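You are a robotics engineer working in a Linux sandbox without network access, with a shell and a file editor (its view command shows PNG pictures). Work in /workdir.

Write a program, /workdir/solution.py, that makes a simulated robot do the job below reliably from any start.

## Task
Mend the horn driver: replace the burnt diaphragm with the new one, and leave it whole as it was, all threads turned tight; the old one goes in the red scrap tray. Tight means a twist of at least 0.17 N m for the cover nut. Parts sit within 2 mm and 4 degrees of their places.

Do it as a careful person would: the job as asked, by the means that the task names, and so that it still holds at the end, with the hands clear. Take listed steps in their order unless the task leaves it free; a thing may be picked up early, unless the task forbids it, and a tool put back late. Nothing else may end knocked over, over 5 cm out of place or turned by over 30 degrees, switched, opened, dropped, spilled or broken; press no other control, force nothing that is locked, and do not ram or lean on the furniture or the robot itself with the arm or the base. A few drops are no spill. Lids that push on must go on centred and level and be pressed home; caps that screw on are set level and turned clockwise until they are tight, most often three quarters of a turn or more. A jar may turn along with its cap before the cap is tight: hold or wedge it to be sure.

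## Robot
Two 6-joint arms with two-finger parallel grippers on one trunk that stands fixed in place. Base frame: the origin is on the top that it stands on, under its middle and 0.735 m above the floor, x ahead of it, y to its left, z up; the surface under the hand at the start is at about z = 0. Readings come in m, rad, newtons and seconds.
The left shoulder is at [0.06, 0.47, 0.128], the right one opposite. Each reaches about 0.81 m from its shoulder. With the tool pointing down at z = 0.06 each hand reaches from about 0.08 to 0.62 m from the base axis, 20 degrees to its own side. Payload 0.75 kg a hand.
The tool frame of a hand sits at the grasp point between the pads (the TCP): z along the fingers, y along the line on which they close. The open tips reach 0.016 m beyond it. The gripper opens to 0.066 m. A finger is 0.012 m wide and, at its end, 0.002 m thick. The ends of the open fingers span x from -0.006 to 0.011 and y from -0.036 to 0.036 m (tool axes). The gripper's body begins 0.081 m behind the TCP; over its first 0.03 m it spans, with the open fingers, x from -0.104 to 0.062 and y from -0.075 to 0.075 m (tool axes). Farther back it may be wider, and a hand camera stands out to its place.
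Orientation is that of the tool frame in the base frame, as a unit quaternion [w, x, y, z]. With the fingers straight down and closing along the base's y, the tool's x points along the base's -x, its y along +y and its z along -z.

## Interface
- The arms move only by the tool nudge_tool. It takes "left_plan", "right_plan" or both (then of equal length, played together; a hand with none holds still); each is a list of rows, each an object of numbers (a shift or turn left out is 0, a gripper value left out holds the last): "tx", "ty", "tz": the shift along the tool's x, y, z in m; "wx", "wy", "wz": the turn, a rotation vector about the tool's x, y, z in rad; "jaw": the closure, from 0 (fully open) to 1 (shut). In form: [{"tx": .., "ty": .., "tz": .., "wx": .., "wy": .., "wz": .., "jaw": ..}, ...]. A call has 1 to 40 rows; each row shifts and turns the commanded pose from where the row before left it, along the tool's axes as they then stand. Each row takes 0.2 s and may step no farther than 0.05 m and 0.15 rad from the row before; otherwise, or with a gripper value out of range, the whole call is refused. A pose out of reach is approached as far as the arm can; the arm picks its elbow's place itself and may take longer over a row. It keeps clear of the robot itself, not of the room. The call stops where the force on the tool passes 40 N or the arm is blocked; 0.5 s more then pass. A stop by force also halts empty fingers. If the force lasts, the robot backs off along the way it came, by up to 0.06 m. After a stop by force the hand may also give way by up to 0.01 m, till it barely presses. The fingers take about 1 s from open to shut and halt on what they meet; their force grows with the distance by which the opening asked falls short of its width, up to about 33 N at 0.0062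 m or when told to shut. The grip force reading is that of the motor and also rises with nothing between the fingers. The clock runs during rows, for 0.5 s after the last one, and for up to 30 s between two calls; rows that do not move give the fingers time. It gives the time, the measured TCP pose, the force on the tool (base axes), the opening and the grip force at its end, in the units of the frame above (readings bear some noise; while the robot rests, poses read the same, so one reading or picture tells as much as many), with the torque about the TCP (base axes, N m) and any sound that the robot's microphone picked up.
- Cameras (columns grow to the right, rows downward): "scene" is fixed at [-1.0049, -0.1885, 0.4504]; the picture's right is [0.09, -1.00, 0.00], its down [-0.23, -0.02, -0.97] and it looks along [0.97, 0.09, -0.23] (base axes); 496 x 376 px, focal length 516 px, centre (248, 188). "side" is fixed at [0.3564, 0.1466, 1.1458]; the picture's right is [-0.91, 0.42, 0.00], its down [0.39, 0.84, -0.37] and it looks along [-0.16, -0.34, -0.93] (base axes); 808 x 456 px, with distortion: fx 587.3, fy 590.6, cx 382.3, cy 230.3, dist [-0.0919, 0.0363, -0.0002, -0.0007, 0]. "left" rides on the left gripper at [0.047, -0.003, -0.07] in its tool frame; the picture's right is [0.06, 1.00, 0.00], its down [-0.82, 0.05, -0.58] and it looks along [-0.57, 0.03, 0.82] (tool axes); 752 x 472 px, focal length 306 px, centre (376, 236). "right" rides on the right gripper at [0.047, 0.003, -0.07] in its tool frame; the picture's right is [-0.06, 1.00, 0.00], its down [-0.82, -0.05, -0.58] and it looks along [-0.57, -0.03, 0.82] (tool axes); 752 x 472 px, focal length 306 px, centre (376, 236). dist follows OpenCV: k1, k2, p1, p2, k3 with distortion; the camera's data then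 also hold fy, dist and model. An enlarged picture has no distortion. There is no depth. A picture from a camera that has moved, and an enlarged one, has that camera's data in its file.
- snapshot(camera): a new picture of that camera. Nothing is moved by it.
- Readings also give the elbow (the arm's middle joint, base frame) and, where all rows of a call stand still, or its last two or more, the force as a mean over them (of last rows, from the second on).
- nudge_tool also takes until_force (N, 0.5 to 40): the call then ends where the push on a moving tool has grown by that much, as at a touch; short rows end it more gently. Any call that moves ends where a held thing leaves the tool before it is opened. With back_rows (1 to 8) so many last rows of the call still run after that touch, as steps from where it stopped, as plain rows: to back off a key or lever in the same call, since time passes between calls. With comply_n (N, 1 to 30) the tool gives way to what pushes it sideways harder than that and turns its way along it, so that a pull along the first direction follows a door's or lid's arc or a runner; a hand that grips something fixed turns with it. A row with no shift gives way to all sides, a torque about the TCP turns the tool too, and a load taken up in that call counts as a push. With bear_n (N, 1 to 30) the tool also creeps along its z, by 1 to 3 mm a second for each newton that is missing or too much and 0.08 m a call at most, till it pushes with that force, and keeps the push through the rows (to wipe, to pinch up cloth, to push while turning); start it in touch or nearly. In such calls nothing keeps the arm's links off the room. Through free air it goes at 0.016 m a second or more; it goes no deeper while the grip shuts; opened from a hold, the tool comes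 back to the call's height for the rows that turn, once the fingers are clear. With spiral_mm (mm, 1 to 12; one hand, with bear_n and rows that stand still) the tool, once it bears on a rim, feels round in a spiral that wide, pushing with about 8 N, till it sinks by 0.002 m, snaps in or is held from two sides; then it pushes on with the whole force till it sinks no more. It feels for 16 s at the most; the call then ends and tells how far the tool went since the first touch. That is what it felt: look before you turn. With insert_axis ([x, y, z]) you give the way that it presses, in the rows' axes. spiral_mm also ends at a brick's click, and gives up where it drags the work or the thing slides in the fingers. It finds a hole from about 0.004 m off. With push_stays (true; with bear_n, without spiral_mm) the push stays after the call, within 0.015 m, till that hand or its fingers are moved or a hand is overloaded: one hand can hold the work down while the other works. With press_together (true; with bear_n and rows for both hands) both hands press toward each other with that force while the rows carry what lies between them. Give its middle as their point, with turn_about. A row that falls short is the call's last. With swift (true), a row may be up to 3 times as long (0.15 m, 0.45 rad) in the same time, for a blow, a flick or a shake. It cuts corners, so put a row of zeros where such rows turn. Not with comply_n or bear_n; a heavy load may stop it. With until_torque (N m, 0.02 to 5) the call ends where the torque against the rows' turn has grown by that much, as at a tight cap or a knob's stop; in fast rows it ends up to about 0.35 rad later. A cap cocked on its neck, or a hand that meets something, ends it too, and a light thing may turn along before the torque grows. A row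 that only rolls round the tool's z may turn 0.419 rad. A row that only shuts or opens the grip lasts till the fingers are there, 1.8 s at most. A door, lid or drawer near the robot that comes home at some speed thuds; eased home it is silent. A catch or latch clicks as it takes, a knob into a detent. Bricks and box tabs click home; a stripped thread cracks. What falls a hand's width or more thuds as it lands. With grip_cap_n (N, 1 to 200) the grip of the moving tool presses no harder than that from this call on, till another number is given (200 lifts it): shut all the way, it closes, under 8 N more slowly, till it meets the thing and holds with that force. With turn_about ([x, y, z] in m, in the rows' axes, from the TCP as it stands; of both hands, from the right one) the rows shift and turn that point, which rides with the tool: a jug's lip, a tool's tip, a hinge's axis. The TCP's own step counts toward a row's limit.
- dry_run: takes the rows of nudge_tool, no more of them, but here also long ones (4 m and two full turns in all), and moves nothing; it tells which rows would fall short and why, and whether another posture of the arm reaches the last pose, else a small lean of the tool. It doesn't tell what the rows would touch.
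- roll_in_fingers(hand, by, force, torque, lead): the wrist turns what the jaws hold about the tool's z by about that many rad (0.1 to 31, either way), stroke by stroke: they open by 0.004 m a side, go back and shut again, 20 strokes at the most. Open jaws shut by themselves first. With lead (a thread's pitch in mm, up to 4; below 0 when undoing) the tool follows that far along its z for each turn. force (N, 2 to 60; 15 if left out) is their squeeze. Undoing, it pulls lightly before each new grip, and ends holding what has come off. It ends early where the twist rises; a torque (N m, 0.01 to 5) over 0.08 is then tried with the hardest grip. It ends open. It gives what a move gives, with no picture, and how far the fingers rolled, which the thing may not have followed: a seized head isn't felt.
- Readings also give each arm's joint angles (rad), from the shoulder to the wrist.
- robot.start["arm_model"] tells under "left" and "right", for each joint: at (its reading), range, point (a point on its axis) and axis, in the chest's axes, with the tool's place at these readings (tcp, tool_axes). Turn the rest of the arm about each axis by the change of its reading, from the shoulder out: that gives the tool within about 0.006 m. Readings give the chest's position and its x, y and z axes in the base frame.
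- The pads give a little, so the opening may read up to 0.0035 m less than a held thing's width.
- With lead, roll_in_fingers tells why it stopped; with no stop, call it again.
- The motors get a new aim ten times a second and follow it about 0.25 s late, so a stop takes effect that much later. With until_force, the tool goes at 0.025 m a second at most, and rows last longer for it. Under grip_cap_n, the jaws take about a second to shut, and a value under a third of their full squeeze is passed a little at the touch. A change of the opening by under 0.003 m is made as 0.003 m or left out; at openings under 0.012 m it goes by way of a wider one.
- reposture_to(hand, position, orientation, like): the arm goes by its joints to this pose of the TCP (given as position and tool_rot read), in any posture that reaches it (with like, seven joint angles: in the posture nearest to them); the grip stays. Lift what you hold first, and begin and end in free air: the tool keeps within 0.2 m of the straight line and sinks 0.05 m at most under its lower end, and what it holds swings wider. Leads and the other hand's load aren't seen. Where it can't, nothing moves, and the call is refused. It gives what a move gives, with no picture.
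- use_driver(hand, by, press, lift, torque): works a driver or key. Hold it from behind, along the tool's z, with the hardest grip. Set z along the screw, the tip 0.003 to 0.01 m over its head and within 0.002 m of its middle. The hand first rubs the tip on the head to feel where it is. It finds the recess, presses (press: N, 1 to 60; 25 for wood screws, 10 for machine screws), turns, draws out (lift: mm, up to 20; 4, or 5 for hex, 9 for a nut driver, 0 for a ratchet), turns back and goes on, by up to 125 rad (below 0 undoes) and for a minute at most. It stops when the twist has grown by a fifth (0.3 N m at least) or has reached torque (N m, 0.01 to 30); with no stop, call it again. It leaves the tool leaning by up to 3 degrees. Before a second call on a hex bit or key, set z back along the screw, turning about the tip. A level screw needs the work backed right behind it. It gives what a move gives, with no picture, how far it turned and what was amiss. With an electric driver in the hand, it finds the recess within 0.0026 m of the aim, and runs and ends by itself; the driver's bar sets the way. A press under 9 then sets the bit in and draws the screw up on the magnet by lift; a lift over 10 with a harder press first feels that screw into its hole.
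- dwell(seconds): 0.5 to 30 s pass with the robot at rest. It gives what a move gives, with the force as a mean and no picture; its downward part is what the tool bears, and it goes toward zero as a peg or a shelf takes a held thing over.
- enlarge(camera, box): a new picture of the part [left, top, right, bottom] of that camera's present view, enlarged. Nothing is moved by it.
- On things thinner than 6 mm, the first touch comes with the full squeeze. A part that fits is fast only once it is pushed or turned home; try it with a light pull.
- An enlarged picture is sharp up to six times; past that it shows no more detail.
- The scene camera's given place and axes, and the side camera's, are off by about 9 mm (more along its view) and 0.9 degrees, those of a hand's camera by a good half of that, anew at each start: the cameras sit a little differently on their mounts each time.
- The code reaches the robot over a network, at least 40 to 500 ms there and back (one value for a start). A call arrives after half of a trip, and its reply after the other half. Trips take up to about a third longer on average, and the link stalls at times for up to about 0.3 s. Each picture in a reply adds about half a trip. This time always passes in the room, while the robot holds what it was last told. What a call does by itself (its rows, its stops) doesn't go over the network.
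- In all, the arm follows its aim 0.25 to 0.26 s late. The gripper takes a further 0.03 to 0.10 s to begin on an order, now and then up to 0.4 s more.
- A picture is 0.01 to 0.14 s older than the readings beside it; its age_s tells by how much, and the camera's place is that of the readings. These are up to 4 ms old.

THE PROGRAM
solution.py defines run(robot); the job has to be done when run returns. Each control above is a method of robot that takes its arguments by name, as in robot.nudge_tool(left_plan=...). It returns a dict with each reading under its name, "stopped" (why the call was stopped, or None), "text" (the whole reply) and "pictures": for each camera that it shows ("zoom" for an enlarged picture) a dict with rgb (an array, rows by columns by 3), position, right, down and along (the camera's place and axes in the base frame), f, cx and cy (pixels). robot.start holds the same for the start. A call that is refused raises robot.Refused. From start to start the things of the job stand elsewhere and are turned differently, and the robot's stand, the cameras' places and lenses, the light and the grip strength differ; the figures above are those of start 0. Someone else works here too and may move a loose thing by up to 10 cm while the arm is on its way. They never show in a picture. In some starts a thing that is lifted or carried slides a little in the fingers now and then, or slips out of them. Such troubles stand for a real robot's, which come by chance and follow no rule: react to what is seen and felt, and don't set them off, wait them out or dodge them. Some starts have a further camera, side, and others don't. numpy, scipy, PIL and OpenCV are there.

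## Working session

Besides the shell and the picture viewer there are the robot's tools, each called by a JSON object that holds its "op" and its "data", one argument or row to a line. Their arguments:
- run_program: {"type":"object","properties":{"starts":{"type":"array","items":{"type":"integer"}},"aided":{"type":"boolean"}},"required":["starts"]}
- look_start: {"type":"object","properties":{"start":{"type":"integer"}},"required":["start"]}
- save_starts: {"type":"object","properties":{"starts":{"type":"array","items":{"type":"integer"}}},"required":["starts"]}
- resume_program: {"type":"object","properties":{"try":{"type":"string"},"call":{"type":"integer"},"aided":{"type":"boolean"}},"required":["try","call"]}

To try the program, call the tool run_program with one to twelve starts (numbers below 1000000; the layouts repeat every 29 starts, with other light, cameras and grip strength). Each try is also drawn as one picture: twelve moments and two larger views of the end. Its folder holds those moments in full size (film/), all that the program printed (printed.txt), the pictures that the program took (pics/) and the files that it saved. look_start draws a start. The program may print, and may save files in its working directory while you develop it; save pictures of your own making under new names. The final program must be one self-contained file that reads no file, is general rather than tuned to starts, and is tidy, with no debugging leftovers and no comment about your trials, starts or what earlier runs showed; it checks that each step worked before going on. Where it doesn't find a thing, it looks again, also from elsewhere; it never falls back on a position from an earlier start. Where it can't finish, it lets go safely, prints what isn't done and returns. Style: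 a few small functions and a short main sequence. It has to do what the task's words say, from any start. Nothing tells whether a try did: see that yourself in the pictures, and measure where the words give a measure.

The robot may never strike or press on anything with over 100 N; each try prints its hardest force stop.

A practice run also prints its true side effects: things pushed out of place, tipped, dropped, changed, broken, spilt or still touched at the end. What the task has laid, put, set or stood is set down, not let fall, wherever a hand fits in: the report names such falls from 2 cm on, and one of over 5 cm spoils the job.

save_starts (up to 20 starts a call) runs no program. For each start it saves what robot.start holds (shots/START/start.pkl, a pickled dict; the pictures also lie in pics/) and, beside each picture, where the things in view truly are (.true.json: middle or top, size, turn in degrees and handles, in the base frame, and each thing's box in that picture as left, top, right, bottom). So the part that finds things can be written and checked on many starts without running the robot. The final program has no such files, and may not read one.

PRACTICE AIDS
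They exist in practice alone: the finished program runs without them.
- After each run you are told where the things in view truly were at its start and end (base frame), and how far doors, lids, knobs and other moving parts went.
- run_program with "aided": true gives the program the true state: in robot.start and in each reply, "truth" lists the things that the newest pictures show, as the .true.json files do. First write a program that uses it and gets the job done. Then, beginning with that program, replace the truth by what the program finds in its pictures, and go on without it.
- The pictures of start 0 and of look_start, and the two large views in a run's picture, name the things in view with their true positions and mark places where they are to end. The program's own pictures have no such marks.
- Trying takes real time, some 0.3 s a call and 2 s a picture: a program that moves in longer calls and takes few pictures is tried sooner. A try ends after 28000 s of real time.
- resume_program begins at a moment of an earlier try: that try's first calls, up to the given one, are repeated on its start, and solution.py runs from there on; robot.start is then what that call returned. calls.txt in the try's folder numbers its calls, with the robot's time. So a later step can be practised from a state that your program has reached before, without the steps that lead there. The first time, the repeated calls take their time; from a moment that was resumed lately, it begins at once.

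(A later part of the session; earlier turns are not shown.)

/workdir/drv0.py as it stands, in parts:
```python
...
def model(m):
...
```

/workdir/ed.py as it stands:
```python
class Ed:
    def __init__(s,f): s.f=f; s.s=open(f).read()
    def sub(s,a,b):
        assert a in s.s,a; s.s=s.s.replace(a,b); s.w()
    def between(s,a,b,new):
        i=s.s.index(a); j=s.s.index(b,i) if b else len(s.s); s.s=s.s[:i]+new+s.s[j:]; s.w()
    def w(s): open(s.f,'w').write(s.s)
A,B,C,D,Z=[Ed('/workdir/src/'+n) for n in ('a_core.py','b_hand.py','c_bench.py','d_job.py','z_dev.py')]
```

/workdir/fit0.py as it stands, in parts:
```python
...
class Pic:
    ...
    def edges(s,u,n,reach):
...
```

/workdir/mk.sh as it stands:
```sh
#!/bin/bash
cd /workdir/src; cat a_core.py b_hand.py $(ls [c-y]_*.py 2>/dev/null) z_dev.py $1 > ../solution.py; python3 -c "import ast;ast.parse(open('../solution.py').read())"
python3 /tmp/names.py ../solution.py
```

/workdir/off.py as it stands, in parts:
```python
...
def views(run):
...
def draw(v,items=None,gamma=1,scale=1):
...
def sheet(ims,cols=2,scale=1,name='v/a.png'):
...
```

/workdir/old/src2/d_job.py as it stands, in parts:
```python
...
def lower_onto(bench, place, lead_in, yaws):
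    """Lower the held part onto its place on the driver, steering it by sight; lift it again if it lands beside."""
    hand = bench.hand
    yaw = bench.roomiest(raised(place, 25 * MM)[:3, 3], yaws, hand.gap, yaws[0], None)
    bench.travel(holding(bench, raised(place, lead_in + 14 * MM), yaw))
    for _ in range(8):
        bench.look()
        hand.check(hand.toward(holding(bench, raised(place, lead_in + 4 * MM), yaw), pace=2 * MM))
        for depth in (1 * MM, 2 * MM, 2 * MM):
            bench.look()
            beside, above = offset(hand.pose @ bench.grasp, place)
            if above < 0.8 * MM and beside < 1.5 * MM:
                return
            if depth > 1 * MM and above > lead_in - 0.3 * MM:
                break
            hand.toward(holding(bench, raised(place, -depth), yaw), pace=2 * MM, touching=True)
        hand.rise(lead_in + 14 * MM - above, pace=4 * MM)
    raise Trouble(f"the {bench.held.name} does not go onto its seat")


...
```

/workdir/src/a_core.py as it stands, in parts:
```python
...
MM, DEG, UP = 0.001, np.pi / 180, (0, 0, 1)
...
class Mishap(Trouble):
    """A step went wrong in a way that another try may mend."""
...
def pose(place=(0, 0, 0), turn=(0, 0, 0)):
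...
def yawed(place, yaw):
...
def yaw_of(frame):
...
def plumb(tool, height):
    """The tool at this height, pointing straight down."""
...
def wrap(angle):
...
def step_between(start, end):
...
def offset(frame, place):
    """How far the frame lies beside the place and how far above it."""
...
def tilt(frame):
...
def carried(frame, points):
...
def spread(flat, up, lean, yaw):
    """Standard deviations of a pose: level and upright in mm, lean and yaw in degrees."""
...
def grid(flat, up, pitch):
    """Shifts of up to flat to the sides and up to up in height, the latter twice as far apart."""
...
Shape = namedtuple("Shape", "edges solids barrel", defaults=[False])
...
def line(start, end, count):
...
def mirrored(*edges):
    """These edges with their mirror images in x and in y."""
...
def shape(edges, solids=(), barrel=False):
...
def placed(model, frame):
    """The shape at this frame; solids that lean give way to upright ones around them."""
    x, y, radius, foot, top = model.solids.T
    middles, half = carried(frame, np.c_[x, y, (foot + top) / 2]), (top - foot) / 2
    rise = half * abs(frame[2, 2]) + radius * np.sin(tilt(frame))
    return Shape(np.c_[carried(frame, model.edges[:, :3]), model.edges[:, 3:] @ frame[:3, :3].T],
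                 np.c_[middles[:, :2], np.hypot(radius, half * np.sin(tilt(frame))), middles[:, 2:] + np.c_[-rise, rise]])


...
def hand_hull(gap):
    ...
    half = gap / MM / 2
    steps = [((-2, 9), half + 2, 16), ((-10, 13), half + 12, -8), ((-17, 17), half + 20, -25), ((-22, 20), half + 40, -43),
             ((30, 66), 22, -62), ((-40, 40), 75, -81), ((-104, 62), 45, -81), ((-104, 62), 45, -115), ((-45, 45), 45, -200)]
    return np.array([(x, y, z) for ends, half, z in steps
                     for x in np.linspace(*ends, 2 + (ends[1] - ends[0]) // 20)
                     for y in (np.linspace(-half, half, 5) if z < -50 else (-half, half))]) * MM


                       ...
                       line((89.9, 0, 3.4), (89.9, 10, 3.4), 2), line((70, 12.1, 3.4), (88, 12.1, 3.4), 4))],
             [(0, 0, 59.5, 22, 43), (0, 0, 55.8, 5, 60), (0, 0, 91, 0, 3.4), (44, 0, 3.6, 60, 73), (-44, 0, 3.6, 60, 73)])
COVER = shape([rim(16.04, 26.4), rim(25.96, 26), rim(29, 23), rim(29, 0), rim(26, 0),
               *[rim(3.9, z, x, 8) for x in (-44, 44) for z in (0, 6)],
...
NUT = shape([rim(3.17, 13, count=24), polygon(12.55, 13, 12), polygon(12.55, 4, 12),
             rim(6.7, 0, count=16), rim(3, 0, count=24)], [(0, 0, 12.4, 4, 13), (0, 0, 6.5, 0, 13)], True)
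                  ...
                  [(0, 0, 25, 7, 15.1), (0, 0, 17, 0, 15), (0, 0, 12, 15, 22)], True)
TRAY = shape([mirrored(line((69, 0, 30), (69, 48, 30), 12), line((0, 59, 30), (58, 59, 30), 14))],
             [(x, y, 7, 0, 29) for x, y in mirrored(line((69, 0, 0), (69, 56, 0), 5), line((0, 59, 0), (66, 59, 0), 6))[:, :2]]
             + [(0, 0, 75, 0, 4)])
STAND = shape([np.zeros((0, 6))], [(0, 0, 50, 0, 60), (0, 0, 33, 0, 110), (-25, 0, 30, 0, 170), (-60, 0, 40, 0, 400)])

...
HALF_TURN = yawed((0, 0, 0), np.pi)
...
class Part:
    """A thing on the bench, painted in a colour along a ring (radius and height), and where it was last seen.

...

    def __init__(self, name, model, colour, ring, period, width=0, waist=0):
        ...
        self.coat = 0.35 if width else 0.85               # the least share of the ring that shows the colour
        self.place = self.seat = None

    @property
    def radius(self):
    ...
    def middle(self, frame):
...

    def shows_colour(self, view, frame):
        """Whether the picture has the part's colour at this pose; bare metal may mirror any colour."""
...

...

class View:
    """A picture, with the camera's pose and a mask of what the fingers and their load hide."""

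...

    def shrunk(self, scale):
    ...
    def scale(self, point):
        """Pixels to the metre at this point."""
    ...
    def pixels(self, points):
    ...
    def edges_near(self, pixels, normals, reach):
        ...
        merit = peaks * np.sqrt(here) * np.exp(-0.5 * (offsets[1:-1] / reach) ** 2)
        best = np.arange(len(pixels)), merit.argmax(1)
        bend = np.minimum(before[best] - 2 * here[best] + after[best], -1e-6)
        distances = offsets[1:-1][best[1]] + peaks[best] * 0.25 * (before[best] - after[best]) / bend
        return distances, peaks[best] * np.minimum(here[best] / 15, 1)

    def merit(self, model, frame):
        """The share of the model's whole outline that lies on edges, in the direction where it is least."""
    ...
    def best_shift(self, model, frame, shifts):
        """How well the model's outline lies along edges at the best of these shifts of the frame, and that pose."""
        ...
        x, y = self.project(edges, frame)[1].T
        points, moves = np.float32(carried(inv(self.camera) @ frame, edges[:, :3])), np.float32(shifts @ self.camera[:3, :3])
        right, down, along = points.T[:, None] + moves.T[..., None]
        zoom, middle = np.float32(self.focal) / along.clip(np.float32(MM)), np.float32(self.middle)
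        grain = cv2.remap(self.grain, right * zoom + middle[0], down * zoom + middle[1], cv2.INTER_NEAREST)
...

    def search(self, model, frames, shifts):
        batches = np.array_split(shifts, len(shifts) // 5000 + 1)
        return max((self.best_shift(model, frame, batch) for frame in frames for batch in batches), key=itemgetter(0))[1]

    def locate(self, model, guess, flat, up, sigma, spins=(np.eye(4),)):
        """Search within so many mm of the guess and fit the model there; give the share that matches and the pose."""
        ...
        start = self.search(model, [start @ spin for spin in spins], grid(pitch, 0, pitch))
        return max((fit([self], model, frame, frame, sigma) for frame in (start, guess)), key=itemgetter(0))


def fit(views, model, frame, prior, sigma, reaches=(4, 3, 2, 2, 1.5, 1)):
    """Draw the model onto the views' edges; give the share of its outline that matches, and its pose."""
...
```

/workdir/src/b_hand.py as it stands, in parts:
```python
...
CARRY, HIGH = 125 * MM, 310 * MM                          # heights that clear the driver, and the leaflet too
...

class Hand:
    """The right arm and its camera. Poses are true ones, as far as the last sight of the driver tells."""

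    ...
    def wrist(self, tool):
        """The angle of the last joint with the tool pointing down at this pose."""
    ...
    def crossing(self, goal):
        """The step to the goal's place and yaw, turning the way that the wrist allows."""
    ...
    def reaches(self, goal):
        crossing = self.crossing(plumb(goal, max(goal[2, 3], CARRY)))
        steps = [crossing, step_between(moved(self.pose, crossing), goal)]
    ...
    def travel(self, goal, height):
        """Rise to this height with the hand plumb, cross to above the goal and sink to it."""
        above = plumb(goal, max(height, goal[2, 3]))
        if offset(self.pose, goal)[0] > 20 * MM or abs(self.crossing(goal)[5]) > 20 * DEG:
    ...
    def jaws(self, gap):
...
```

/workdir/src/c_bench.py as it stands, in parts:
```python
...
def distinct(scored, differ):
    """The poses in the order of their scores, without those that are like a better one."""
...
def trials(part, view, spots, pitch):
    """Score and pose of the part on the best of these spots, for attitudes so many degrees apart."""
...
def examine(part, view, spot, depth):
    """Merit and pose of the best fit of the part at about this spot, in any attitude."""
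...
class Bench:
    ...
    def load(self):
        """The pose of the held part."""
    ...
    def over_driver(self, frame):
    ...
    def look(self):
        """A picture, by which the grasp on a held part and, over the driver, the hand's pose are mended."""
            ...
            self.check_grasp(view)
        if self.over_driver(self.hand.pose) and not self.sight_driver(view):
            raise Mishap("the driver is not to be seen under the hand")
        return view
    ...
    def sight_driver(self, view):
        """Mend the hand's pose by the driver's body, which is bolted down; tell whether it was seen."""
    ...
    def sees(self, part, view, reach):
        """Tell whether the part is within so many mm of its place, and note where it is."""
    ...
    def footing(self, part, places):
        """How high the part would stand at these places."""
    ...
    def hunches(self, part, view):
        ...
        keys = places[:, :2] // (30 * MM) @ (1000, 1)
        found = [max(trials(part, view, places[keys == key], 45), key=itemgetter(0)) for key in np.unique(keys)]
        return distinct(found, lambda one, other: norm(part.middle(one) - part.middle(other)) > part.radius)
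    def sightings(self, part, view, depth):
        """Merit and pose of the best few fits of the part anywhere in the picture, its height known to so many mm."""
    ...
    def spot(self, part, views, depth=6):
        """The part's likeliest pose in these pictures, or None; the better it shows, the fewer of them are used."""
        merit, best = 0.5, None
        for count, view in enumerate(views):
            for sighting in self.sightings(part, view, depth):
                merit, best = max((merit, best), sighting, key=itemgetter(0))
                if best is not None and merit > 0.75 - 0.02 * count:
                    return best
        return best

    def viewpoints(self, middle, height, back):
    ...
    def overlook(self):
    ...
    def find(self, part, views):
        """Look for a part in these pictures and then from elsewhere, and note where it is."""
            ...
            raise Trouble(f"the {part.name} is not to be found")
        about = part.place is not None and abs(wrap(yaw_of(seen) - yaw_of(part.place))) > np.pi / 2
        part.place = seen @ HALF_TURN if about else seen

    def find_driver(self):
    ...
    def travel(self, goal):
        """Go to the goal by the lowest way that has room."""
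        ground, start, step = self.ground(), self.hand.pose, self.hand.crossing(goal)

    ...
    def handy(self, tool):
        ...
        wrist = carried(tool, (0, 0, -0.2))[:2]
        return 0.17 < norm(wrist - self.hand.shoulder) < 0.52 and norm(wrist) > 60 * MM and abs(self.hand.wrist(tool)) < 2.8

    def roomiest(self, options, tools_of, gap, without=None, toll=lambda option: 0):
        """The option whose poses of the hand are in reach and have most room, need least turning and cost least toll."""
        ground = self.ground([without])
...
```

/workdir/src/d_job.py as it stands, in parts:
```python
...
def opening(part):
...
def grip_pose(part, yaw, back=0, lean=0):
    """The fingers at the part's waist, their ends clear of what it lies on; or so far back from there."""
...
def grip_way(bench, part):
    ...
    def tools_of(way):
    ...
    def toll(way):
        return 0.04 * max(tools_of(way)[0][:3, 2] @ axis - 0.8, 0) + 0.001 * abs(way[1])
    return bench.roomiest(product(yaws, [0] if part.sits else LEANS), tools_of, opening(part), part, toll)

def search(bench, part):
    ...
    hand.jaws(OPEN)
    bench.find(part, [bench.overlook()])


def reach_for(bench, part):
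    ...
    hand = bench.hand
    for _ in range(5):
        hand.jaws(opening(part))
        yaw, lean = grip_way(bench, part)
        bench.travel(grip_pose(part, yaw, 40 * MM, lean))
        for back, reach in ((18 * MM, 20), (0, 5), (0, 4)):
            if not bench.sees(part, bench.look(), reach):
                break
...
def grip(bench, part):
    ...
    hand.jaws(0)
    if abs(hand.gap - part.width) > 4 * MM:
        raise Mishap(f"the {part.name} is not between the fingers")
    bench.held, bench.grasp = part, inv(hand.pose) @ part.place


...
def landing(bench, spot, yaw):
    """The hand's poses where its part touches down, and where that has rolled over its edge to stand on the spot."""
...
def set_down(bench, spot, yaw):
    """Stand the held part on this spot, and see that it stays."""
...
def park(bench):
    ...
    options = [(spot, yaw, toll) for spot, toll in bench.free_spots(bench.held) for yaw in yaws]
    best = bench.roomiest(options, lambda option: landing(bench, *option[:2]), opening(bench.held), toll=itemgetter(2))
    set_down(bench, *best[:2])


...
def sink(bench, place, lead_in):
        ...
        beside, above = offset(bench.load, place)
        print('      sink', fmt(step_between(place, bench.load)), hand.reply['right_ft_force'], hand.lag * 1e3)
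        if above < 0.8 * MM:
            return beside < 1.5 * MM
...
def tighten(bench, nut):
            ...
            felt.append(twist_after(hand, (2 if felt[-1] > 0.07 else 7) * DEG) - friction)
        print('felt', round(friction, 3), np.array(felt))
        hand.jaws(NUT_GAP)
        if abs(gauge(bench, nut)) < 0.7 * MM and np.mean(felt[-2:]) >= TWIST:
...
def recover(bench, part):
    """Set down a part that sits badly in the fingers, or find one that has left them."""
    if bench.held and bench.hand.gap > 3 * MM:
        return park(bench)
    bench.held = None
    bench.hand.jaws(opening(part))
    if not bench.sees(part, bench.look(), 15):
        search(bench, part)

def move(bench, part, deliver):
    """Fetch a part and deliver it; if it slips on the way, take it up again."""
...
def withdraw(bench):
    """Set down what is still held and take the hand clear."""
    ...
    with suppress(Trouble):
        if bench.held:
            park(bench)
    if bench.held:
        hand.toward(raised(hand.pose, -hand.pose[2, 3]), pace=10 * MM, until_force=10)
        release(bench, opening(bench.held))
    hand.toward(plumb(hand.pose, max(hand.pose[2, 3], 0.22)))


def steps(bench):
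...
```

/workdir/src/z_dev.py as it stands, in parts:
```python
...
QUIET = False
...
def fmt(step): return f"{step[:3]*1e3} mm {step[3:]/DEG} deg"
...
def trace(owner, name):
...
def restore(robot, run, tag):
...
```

```bash
cd /workdir && export OMP_NUM_THREADS=1 && cat > /tmp/ex1.py <<'EOF'
exec(open('off.py').read()); QUIET=True
import time
def examine2(part, view, spot, depth, bonus):
    size, sigma = part.width or part.radius, spread(20, depth, 8 if part.width else 4, 4)
    found, fits = trials(part, view, spot + grid(size / 2, 0, size / 20), 15), []
    found = [(s * (1 + bonus * (abs(f[2,2]) > 0.99)), f) for s, f in found]
    small = view.shrunk(min(35 / size / view.scale(spot), 1))
    for guess in islice(distinct(found, lambda one, other: one[:3, 2] @ other[:3, 2] < 0.85), 6):
        _, seen = small.locate(part.model, guess, 3, depth, sigma, part.spins)
        _, seen = view.locate(part.model, seen, 2, 0, sigma, part.spins)
        likely = abs(offset(seen, guess)[1]) < (depth + 12) * MM and part.shows_colour(view, seen)
        fits.append((view.merit(part.model, seen) * likely, seen))
    return max(fits, key=lambda fit: fit[0] - 0.05 * fit[1][2, 2])
nut=Part('n', NUT, is_metal, (8, 9), 30, 24.2, 9)
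for run,ks in [('224',[83,91,94,104]),('228',[309,317,319,322]),('230',[183,194,196,210,237]),('229',[145,160,162,167,194]),('227',[])]:
    V=views('027_start'+run)
    for k in ks:
        v=V[k]; fs=[x for x in v.fits if x[0]=='NUT']; f=v.camera@max(fs,key=lambda x:x[2])[1]; mid=nut.middle(f)
        out=f'{run} {k} was m{max(x[2] for x in fs):.2f} merit {v.merit(NUT,f):.2f} tilt {tilt(f)/DEG:.0f} {(mid*1e3).round()}'
        for bonus in (0,0.2):
            t=time.time(); m,s=examine2(nut,v,np.array([*mid[:2],0]),6,bonus); out+=f' | {m:.2f} tilt {tilt(s)/DEG:.0f} dot {s[:3,2]@f[:3,2]:.1f} {(nut.middle(s)*1e3).round()} {time.time()-t:.1f}s'
        print(out)
EOF
python3 /tmp/ex1.py
```

```text
224 83 was m0.95 merit 0.36 tilt 16 [153. -85.   4.] | 0.92 tilt 17 dot 1.0 [152. -83.   8.] 1.7s | 0.92 tilt 17 dot 1.0 [152. -83.   8.] 1.7s
224 91 was m0.45 merit 0.43 tilt 16 [154. -86.   6.] | 0.82 tilt 1 dot 1.0 [151. -84.  11.] 1.3s | 0.62 tilt 25 dot 0.9 [153. -88.   6.] 1.1s
224 94 was m0.88 merit 0.53 tilt 14 [150. -86.   7.] | 0.93 tilt 11 dot 1.0 [151. -84.  11.] 1.3s | 0.92 tilt 14 dot 1.0 [151. -84.  11.] 1.4s
224 104 was m0.91 merit 0.54 tilt 15 [150. -86.   6.] | 0.92 tilt 12 dot 1.0 [151. -84.  11.] 1.4s | 0.92 tilt 12 dot 1.0 [150. -84.  11.] 1.2s
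228 309 was m1.00 merit 0.63 tilt 15 [ 245. -103.    3.] | 1.00 tilt 16 dot 1.0 [ 246. -102.    3.] 1.0s | 1.00 tilt 16 dot 1.0 [ 246. -102.    3.] 1.0s
228 317 was m0.73 merit 0.66 tilt 16 [ 247. -103.    3.] | 0.93 tilt 1 dot 1.0 [ 249. -105.    6.] 1.0s | 0.79 tilt 14 dot 1.0 [ 246. -104.    3.] 1.0s
228 319 was m0.51 merit 0.52 tilt 16 [ 246. -103.    2.] | 0.84 tilt 0 dot 1.0 [ 248. -105.    6.] 1.0s | 0.85 tilt 0 dot 1.0 [ 248. -105.    6.] 1.0s
228 322 was m1.00 merit 0.33 tilt 12 [ 246. -104.    4.] | 1.00 tilt 14 dot 1.0 [ 246. -103.    5.] 1.2s | 1.00 tilt 14 dot 1.0 [ 246. -103.    5.] 1.4s
230 183 was m0.76 merit 0.30 tilt 90 [ 312. -163.   12.] | 0.70 tilt 99 dot -1.0 [ 314. -152.   -5.] 1.5s | 0.70 tilt 99 dot -1.0 [ 314. -152.   -5.] 1.2s
230 194 was m0.68 merit 0.68 tilt 90 [ 317. -164.   12.] | 0.97 tilt 91 dot -1.0 [ 319. -160.   12.] 1.1s | 0.97 tilt 91 dot -1.0 [ 319. -160.   12.] 1.4s
230 196 was m0.63 merit 0.64 tilt 89 [ 317. -163.   11.] | 0.88 tilt 90 dot -1.0 [ 319. -160.   11.] 1.8s | 0.88 tilt 90 dot -1.0 [ 319. -160.   11.] 1.8s
230 210 was m0.67 merit 0.70 tilt 89 [ 317. -163.   12.] | 0.95 tilt 91 dot -1.0 [ 319. -160.   12.] 1.5s | 0.95 tilt 91 dot -1.0 [ 319. -160.   12.] 1.0s
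230 237 was m0.91 merit 0.93 tilt 91 [ 319. -160.   13.] | 0.93 tilt 90 dot 1.0 [ 319. -160.   13.] 1.1s | 0.93 tilt 90 dot 1.0 [ 319. -160.   13.] 1.1s
229 145 was m0.60 merit 0.78 tilt 90 [260.   2.  11.] | 0.73 tilt 91 dot 1.0 [260.   1.  10.] 1.7s | 0.73 tilt 91 dot 1.0 [260.   1.  10.] 1.3s
229 160 was m0.70 merit 0.81 tilt 90 [259.   1.  10.] | 0.84 tilt 90 dot 1.0 [259.   1.  10.] 1.1s | 0.84 tilt 90 dot 1.0 [259.   1.  10.] 1.1s
229 162 was m0.62 merit 0.62 tilt 90 [259.   2.  10.] | 0.72 tilt 101 dot 1.0 [258.   2.  10.] 1.1s | 0.72 tilt 101 dot 1.0 [258.   2.  10.] 1.0s
229 167 was m0.57 merit 0.66 tilt 92 [260.   2.  10.] | 0.68 tilt 93 dot 1.0 [260.   2.  10.] 1.1s | 0.68 tilt 93 dot 1.0 [260.   2.  10.] 1.1s
229 194 was m0.60 merit 0.77 tilt 90 [260.   1.  12.] | 0.76 tilt 91 dot 1.0 [260.   0.  11.] 1.3s | 0.76 tilt 91 dot 1.0 [260.   0.  11.] 1.2s
```

```bash
cd /workdir && export OMP_NUM_THREADS=1 && cat > /tmp/ex2.py <<'EOF'
exec(open('off.py').read()); QUIET=True
import json,glob
print({tuple(sorted(json.load(open(f)).keys())) for f in glob.glob('shots/*/pics/*right.json')})
nut=Part('n', NUT, is_metal, (8, 9), 30, 24.2, 9)
ims=[]
for run,k in [('224',83),('228',309)]:
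    V=views('027_start'+run); v=V[k]; f=v.camera@max([x for x in v.fits if x[0]=='NUT'],key=lambda x:x[2])[1]
    z=V[k+1] if run=='224' else V[311]
    print(z.focal, v.focal, np.allclose(z.camera,v.camera), z.pixels(f[:3,3]), 'view dir', (np.arccos(abs((z.camera-f)[2,3])/norm((z.camera-f)[:3,3]))/DEG))
    lv=yawed(nut.middle(f)-(0,0,6.5*MM),yaw_of(f))
    m,s=z.locate(NUT,lv,3,0,spread(20,6,2,4),nut.spins); print(m,z.merit(NUT,s),tilt(s)/DEG, z.merit(NUT,f))
    for items in ([],[(NUT,f)],[(NUT,s)]):
        im=draw(z,items,0.8,4); c=(z.pixels(nut.middle(f))*4).astype(int); ims.append(im[max(c[1]-230,0):c[1]+230,max(c[0]-230,0):c[0]+230])
sheet(ims,3,1)
EOF
python3 /tmp/ex2.py
```

```text
{('age_s', 'along', 'cx', 'cy', 'down', 'f', 'position', 'right')}
619.7 306.5 True [361.61 224.58] view dir 15.725609984285743
0.9387755102040817 0.9661502327238619 0.6980364433538739 0.9519785421119239
666.2 306.5 True [386.95 230.51] view dir 14.770157045975024
0.8020833333333334 0.8229706982261277 2.5376726730038883 0.9999999999999993
```

View /workdir/v/a.png

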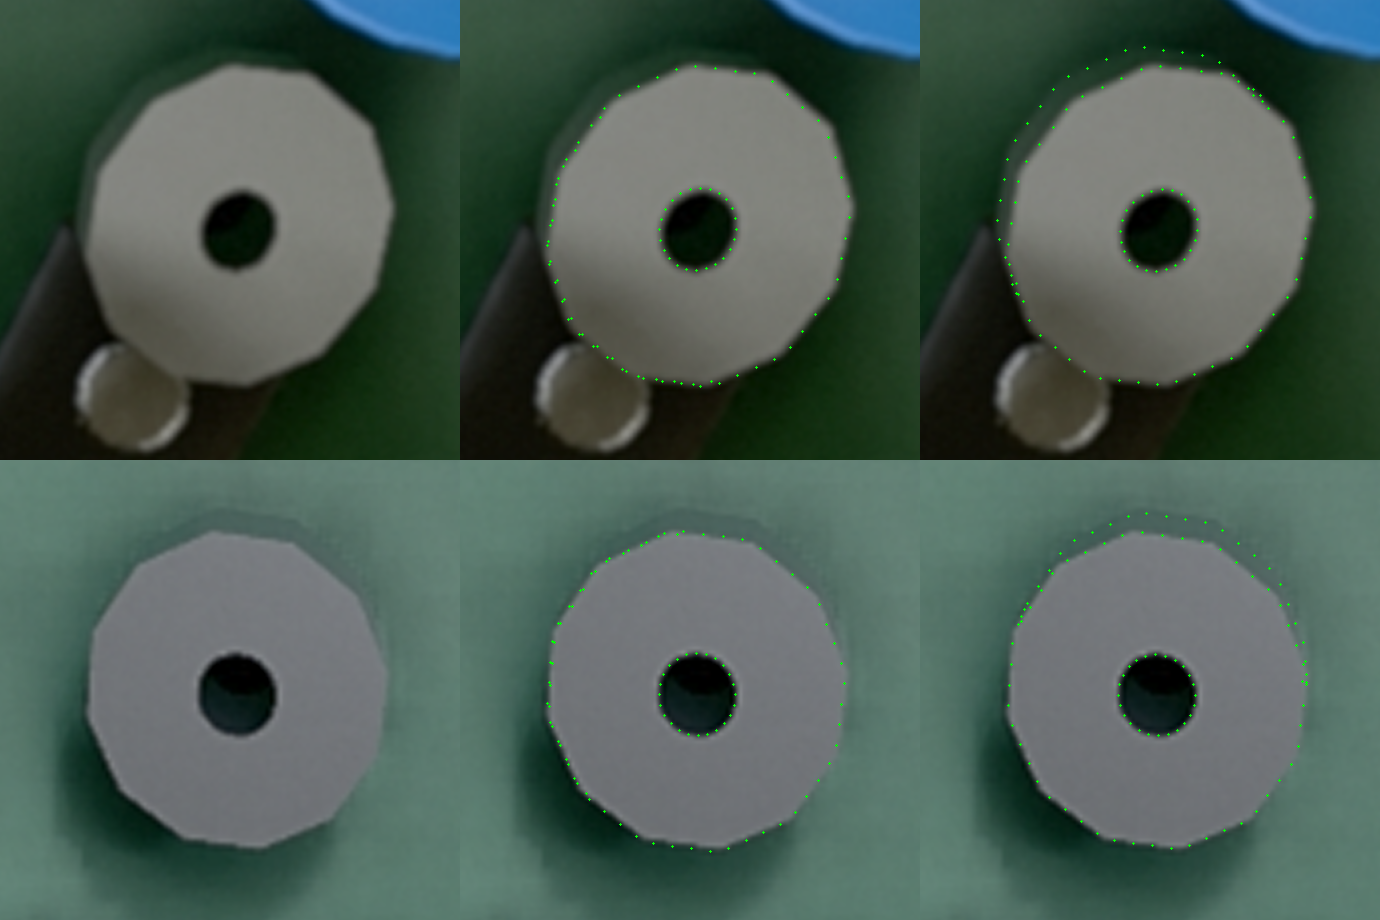

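```bash
cd /workdir && mkdir -p old/src5 && cp src/*.py old/src5/ && cat > /tmp/e1.py <<'EOF'
from ed import *
A.sub('''        self.place = self.seat = None
''','''        self.place = self.seat = None
        self.stray, self.tried = False, []                # whether it was last seen from afar; grips that failed
''')
A.sub('''    def shows_colour(self''','''    def note(self, seen):
        """Take this pose for the part's place, or the one turned about that looks the same, if that is nearer."""
        about = self.place is not None and abs(wrap(yaw_of(seen) - yaw_of(self.place))) > np.pi / 2
        self.place = seen @ HALF_TURN if about else seen

    def shows_colour(self''')
C.sub('''        about = part.place is not None and abs(wrap(yaw_of(seen) - yaw_of(part.place))) > np.pi / 2
        part.place = seen @ HALF_TURN if about else seen
''','''        part.note(seen)

    def inspect(self, part):
        """See from close by how a part lies that was found from afar."""
        view = self.look()
        self.sees(part, view, 20)
        middle = part.middle(part.place)
        merit, seen = examine(part, view, (*middle[:2], self.footing(part, middle)), 6)
        if merit > max(view.merit(part.model, part.place), 0.5):
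            part.note(seen)
        part.stray = False
''')
C.sub('''        if self.over_driver(self.hand.pose) and not self.sight_driver(view):
''','''        if self.over_driver(self.hand.pose) and not self.sight_driver(view) and tilt(self.hand.pose) > 171 * DEG:
''')
D.sub('''    bench.find(part, [bench.overlook()])
''','''    bench.find(part, [bench.overlook()])
    part.stray = True
''')
D.sub('''        return 0.04 * max(tools_of(way)[0][:3, 2] @ axis - 0.8, 0) + 0.001 * abs(way[1])
''','''        tool = tools_of(way)[0]
        failures = sum(norm(step_between(tool, other) / spread(20, 20, 10, 20)) < 1 for other in part.tried)
        return 0.04 * max(tool[:3, 2] @ axis - 0.8, 0) + 0.001 * abs(way[1]) + 0.003 * failures
''')
D.sub('''    for _ in range(5):
        hand.jaws(opening(part))''','''    for _ in range(8):
        hand.jaws(opening(part))''')
D.sub('''        for back, reach in ((18 * MM, 20), (0, 5), (0, 4)):
''','''        if part.stray:
            bench.inspect(part)
            continue
        part.tried.append(grip_pose(part, yaw, 0, lean))
        for back, reach in ((18 * MM, 20), (0, 5), (0, 4)):
''')
D.sub('''    if abs(hand.gap - part.width) > 4 * MM:''','''    if not -4 * MM < hand.gap - part.width < 0.3 * MM:''')
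D.sub('''    bench.held, bench.grasp = part, inv(hand.pose) @ part.place
''','''    bench.held, bench.grasp, part.tried = part, inv(hand.pose) @ part.place, []
''')
D.sub('''    if bench.held and bench.hand.gap > 3 * MM:
        return park(bench)
    bench.held = None
    bench.hand.jaws(opening(part))
    if not bench.sees(part, bench.look(), 15):
''','''    if bench.held:
        bench.hand.jaws(0)
        if bench.hand.gap > 3 * MM:
            return park(bench)
    bench.held = None
    bench.hand.jaws(opening(part))
    if not bench.sees(part, bench.overlook(), 15):
''')
B.sub('''class Hand:''','''def staging(goal, height):
    """The plumb pose, at least this high, from which the hand goes to the goal."""
    return plumb(goal @ pose((0, 0, -80 * MM)), max(height, goal[2, 3]))


class Hand:''')
B.sub('''crossing = self.crossing(plumb(goal, max(goal[2, 3], CARRY)))''','''crossing = self.crossing(staging(goal, CARRY))''')
B.sub('''above = plumb(goal, max(height, goal[2, 3]))''','''above = staging(goal, height)''')
C.sub('''self.hand.pose, self.hand.crossing(goal)''','''self.hand.pose, self.hand.crossing(staging(goal, 0))''')
EOF
PYTHONPATH=. python3 /tmp/e1.py && ./mk.sh t13.py; awk 'length>120{print FILENAME": "FNR": "length}' src/[a-d]_*.py
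```

```text
undefined []
src/a_core.py: 164: 122
src/a_core.py: 188: 123
src/a_core.py: 189: 125
src/a_core.py: 199: 122
src/a_core.py: 210: 127
src/a_core.py: 419: 125
src/a_core.py: 430: 121
src/c_bench.py: 280: 124
src/c_bench.py: 283: 121
```

```bash
cd /workdir && cat > /tmp/e2.py <<'EOF'
from ed import *
A.sub('''    return Shape(np.c_[carried(frame, model.edges[:, :3]), model.edges[:, 3:] @ frame[:3, :3].T],
                 np.c_[middles[:, :2], np.hypot(radius, half * np.sin(tilt(frame))), middles[:, 2:] + np.c_[-rise, rise]])
''','''    wide = np.hypot(radius, half * np.sin(tilt(frame)))
    return Shape(np.c_[carried(frame, model.edges[:, :3]), model.edges[:, 3:] @ frame[:3, :3].T],
                 np.c_[middles[:, :2], wide, middles[:, 2:] + np.c_[-rise, rise]])
''')
A.sub('''    steps = [((-2, 9), half + 2, 16), ((-10, 13), half + 12, -8), ((-17, 17), half + 20, -25), ((-22, 20), half + 40, -43),
             ((30, 66), 22, -62), ((-40, 40), 75, -81), ((-104, 62), 45, -81), ((-104, 62), 45, -115), ((-45, 45), 45, -200)]
    return np.array([(x, y, z) for ends, half, z in steps
                     for x in np.linspace(*ends, 2 + (ends[1] - ends[0]) // 20)
                     for y in (np.linspace(-half, half, 5) if z < -50 else (-half, half))]) * MM
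''','''    slices = [((-2, 9), half + 2, 16), ((-10, 13), half + 12, -8), ((-17, 17), half + 20, -25),
              ((-22, 20), half + 40, -43), ((30, 66), 22, -62), ((-40, 40), 75, -81), ((-104, 62), 45, -81),
              ((-104, 62), 45, -115), ((-45, 45), 45, -200)]
    return np.array([(x, y, z) for ends, side, z in slices
                     for x in np.linspace(*ends, 2 + (ends[1] - ends[0]) // 20)
                     for y in np.linspace(-side, side, 5 if z < -50 else 2)]) * MM
''')
A.sub('''             [(0, 0, 59.5, 22, 43), (0, 0, 55.8, 5, 60), (0, 0, 91, 0, 3.4), (44, 0, 3.6, 60, 73), (-44, 0, 3.6, 60, 73)])''',
'''             [(0, 0, 59.5, 22, 43), (0, 0, 55.8, 5, 60), (0, 0, 91, 0, 3.4),
              (44, 0, 3.6, 60, 73), (-44, 0, 3.6, 60, 73)])''')
A.sub('''TRAY = shape([mirrored(line((69, 0, 30), (69, 48, 30), 12), line((0, 59, 30), (58, 59, 30), 14))],
             [(x, y, 7, 0, 29) for x, y in mirrored(line((69, 0, 0), (69, 56, 0), 5), line((0, 59, 0), (66, 59, 0), 6))[:, :2]]
             + [(0, 0, 75, 0, 4)])
''','''TRAY_WALL = mirrored(line((69, 0, 0), (69, 56, 0), 5), line((0, 59, 0), (66, 59, 0), 6))[:, :2]
TRAY = shape([mirrored(line((69, 0, 30), (69, 48, 30), 12), line((0, 59, 30), (58, 59, 30), 14))],
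             [(x, y, 7, 0, 29) for x, y in TRAY_WALL] + [(0, 0, 75, 0, 4)])
''')
A.sub('''        points, moves = np.float32(carried(inv(self.camera) @ frame, edges[:, :3])), np.float32(shifts @ self.camera[:3, :3])
        right, down, along = points.T[:, None] + moves.T[..., None]
''','''        points = np.float32(carried(inv(self.camera) @ frame, edges[:, :3]))
        right, down, along = points.T[:, None] + np.float32(shifts @ self.camera[:3, :3]).T[..., None]
''')
A.sub('''        return max((self.best_shift(model, frame, batch) for frame in frames for batch in batches), key=itemgetter(0))[1]
''','''        return best(self.best_shift(model, frame, batch) for frame in frames for batch in batches)[1]
''')
A.sub('''        return max((fit([self], model, frame, frame, sigma) for frame in (start, guess)), key=itemgetter(0))
''','''        return best(fit([self], model, frame, frame, sigma) for frame in (start, guess))
''')
A.sub('''        best = np.arange(len(pixels)), merit.argmax(1)
        bend = np.minimum(before[best] - 2 * here[best] + after[best], -1e-6)
        distances = offsets[1:-1][best[1]] + peaks[best] * 0.25 * (before[best] - after[best]) / bend
        return distances, peaks[best] * np.minimum(here[best] / 15, 1)
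''','''        top = np.arange(len(pixels)), merit.argmax(1)
        bend = np.minimum(before[top] - 2 * here[top] + after[top], -1e-6)
        distances = offsets[1:-1][top[1]] + peaks[top] * 0.25 * (before[top] - after[top]) / bend
        return distances, peaks[top] * np.minimum(here[top] / 15, 1)
''')
A.sub('''class View:
''','''def best(scored):
    """Of pairs of a score and a pose, the one that scores highest."""
    return max(scored, key=itemgetter(0))


class View:
''')
C.sub('''found = [max(trials(part, view, places[keys == key], 45), key=itemgetter(0)) for key in np.unique(keys)]''',
'''found = [best(trials(part, view, places[keys == key], 45)) for key in np.unique(keys)]''')
C.sub('''        merit, best = 0.5, None
        for count, view in enumerate(views):
            for sighting in self.sightings(part, view, depth):
                merit, best = max((merit, best), sighting, key=itemgetter(0))
                if best is not None and merit > 0.75 - 0.02 * count:
                    return best
        return best
''','''        merit, seen = 0.5, None
        for count, view in enumerate(views):
            for sighting in self.sightings(part, view, depth):
                merit, seen = best([(merit, seen), sighting])
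                if seen is not None and merit > 0.75 - 0.02 * count:
                    return seen
        return seen
''')
C.sub('''        return 0.17 < norm(wrist - self.hand.shoulder) < 0.52 and norm(wrist) > 60 * MM and abs(self.hand.wrist(tool)) < 2.8
''','''        stretch = norm(wrist - self.hand.shoulder)
        return 0.17 < stretch < 0.52 and norm(wrist) > 60 * MM and abs(self.hand.wrist(tool)) < 2.8
''')
C.sub('''"""The option whose poses of the hand are in reach and have most room, need least turning and cost least toll."""''',
'''"""The option whose poses of the hand are in reach, with the most room and the least turning and toll."""''')
D.sub('''    best = bench.roomiest(options, lambda option: landing(bench, *option[:2]), opening(bench.held), toll=itemgetter(2))
    set_down(bench, *best[:2])
''','''    spot, yaw, _ = bench.roomiest(options, lambda option: landing(bench, *option[:2]), opening(bench.held),
                                  toll=itemgetter(2))
    set_down(bench, spot, yaw)
''')
D.sub('''        print('      sink', fmt(step_between(place, bench.load)), hand.reply['right_ft_force'], hand.lag * 1e3)
''','')
D.sub('''        print('felt', round(friction, 3), np.array(felt))
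''','')
A.sub('''"""A thing on the bench, painted''','''"""A thing on the bench, painted''')
EOF
PYTHONPATH=. python3 /tmp/e2.py
cat > src/t14.py <<'EOF'
T0 = time.time()
import glob, re
NAMES = {'cover': 'back cover', 'first nut': 'cover nut', 'second nut': 'cover nut'}
def true_of(hand, part):
    T = hand.robot.snapshot(camera='right').get('truth') or []
    return [(t['centre'], t['tilt']) for t in T if t['name'] == NAMES.get(part.name, part.name) and 'centre' in t]
def main(robot):
    now = robot.start; hit = None
    for f in glob.glob('/workdir/runs/027*/trace.txt'):
        k = 0
        for l in open(f):
            if l.startswith('===== ') and l[6].isdigit(): k = int(l[6])
            m = re.match(r'DROP .* (\d+) t ([\d.]+) share', l)
            if m and abs(float(m[2]) - now['time_s']) < 0.3:
                lg = pickle.load(open(f.replace('trace.txt', 'log.pkl'), 'rb'))
                if np.allclose(lg[int(m[1])][2]['right_position'], now['right_position'], atol=0.003): hit = f.split('/')[-2], k, int(m[1])
    print('RESUME', hit); run, k, n = hit
    for name in ('find', 'travel', 'inspect'): trace(Bench, name)
    for name in ('reach_for', 'grip', 'set_down', 'recover', 'unscrew', 'install', 'lower_onto'): trace(globals(), name)
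    bench = restore(robot, run, k - 1); robot.base = n; bench.hand.reply = now
    part = [None, *bench.nuts, bench.cover, bench.old, bench.new, bench.cover][k]; deliver = steps(bench)[k][1].args[2]
    first = [True]; _fetch = fetch
    def fetch2(b, p):
        if first.pop() if first else False: raise Mishap('dropped')
        _fetch(b, p)
    globals()['fetch'] = fetch2
    try: move(bench, part, deliver); ok = 'ok'
    except Exception: traceback.print_exc(file=sys.stdout); ok = 'FAIL'
    withdraw(bench)
    print('RESULT', k, part.name, ok, round(bench.hand.reply['time_s'] - now['time_s']), 's', (part.place[:3, 3] * 1e3).round(), round(tilt(part.place) / DEG), true_of(bench.hand, part))
EOF
./mk.sh t14.py;  awk 'length>120{print FILENAME": "FNR": "length}' src/[a-d]_*.py; for r in 220 221 223 224 226 229 230; do echo $r $(grep -E "^DROP|^RESULT" runs/027_start$r/trace.txt | awk '/^DROP/{for(i=1;i<=NF;i++) if($i=="t") n=$(i-1)} /^RESULT/{print $2":"n":"($0~/FAIL/?"FAIL":"ok")}'); done; sed -n 1,3p runs/027_start220/calls.txt | cut -c1-150; grep -n "^7[89] \|^ *7[89]" runs/027_start224/calls.txt | cut -c1-150
```

```text
undefined []
220 1:77:ok 2:164:FAIL 3:229:ok 4:351:ok 5:536:ok 6:648:ok
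221 1:75:FAIL 2:300:ok 3:367:ok 4:475:ok 5:655:FAIL
223 1:95:FAIL 2:362:ok 3:422:ok 4:511:FAIL
224 1:78:FAIL 2:183:FAIL 3:308:ok 4:361:ok 5:412:FAIL
226 1:90:FAIL 2:246:FAIL 3:311:ok 4:1271:ok 5:1327:ok 6:1411:ok
229 1:79:FAIL 2:485:ok 3:619:ok 4:776:ok 5:1206:ok 6:1297:ok
230 1:81:ok 2:166:FAIL 3:387:ok 4:483:ok 5:562:ok 6:628:ok
1 1.0 s nudge_tool
2 2.6 s nudge_tool
3 6.7 s nudge_tool
78:78 210.1 s nudge_tool
79:79 211.9 s nudge_tool
780:780 901.8 s dry_run
781:781 902.0 s dry_run
782:782 902.1 s dry_run
783:783 902.3 s dry_run
784:784 902.4 s dry_run
785:785 902.6 s dry_run
786:786 902.8 s dry_run
787:787 902.9 s dry_run
788:788 903.1 s dry_run
789:789 903.2 s dry_run
790:790 903.4 s dry_run
791:791 903.5 s dry_run
792:792 905.8 s nudge_tool
793:793 906.0 s snapshot
794:794 907.1 s nudge_tool
```

{"op": "resume_program", "data": {
  "try": "027_start220",
  "call": 164,
  "aided": true
}}

```text
start 220: the program ran to its end; ended at 847 s after 164 calls; force stops 0; side effects: none; picture: runs/028_start220/film.png
truly, at the start (base frame, m): new diaphragm middle [0.102, -0.042, 0.011], turned -10.0 degrees; back cover middle [0.216, -0.145, 0.073], turned -45.0 degrees; cover nut middle [0.185, -0.114, 0.072], turned -45.0 degrees; cover nut middle [0.247, -0.176, 0.072], turned -45.0 degrees; red scrap tray top [0.364, -0.308, 0.004], turned -45.0 degrees; red scrap tray middle [0.364, -0.308, 0.015], turned -45.0 degrees
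truly, at the end (base frame, m): new diaphragm middle [0.102, -0.042, 0.011], turned -10.0 degrees; back cover middle [0.215, -0.144, 0.073], turned -44.0 degrees; cover nut middle [0.079, -0.132, 0.007], turned -172.0 degrees; cover nut middle [0.209, -0.282, 0.007], turned -10.0 degrees; red scrap tray top [0.37, -0.31, 0.004], turned -46.0 degrees; red scrap tray middle [0.37, -0.31, 0.015], turned -46.0 degrees; leaflet middle [0.334, 0.018, 0.133], turned -39.0 degrees
RESULT 2 second nut ok 334 s [ 206. -279.   -2.] 1 [([0.079, -0.132, 0.007], 0), ([0.209, -0.282, 0.007], 0)]
```

{"op": "resume_program", "data": {
  "try": "027_start224",
  "call": 78,
  "aided": true
}}

```text
start 224: the program ran to its end; ended at 327 s after 71 calls; force stops 0; side effects: none; picture: runs/029_start224/film.png
truly, at the start (base frame, m): new diaphragm middle [0.118, -0.049, 0.011], turned -25.0 degrees; back cover middle [0.216, -0.145, 0.073], turned -45.0 degrees; cover nut middle [0.185, -0.114, 0.072], turned -45.0 degrees; cover nut middle [0.247, -0.176, 0.072], turned -45.0 degrees; red scrap tray top [0.364, -0.308, 0.004], turned -45.0 degrees; red scrap tray middle [0.364, -0.308, 0.015], turned -45.0 degrees; leaflet middle [0.393, -0.018, 0.133], turned -30.0 degrees
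truly, at the end (base frame, m): new diaphragm middle [0.116, -0.048, 0.011], turned -25.0 degrees; back cover middle [0.216, -0.145, 0.073], turned -45.0 degrees; cover nut middle [0.072, -0.139, 0.007], turned 109.0 degrees; cover nut middle [0.247, -0.176, 0.072], turned -45.0 degrees; red scrap tray top [0.364, -0.308, 0.004], turned -45.0 degrees; leaflet middle [0.393, -0.018, 0.133], turned -30.0 degrees; red scrap tray middle [0.364, -0.308, 0.015], turned -45.0 degrees
RESULT 1 first nut ok 116 s [  80. -149.    3.] 1 [([0.072, -0.139, 0.007], 0), ([0.247, -0.176, 0.072], 0)]
```

{"op": "resume_program", "data": {
  "try": "027_start230",
  "call": 166,
  "aided": true
}}

```text
start 230: the program ran to its end; ended at 1083 s after 373 calls; force stops 3, the hardest at 46 N; side effects: none; picture: runs/030_start230/film.png
truly, at the start (base frame, m): new diaphragm middle [0.078, -0.175, 0.011], turned -63.0 degrees; back cover middle [0.216, -0.145, 0.073], turned -45.0 degrees; cover nut middle [0.185, -0.114, 0.072], turned -45.0 degrees; cover nut middle [0.247, -0.176, 0.072], turned -45.0 degrees; red scrap tray top [0.364, -0.308, 0.004], turned -45.0 degrees; red scrap tray middle [0.364, -0.308, 0.015], turned -45.0 degrees
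truly, at the end (base frame, m): new diaphragm middle [0.078, -0.175, 0.011], turned -63.0 degrees; back cover middle [0.215, -0.145, 0.073], turned -44.0 degrees; cover nut middle [0.148, -0.025, 0.007], turned -158.0 degrees; cover nut middle [0.412, -0.194, 0.007], turned -22.0 degrees; red scrap tray top [0.364, -0.308, 0.004], turned -45.0 degrees; red scrap tray middle [0.364, -0.308, 0.015], turned -45.0 degrees; leaflet middle [0.324, 0.056, 0.133], turned -60.0 degrees
RESULT 2 second nut ok 671 s [ 413. -193.    0.] 2 [([0.148, -0.025, 0.007], 0), ([0.412, -0.194, 0.007], 0)]
```

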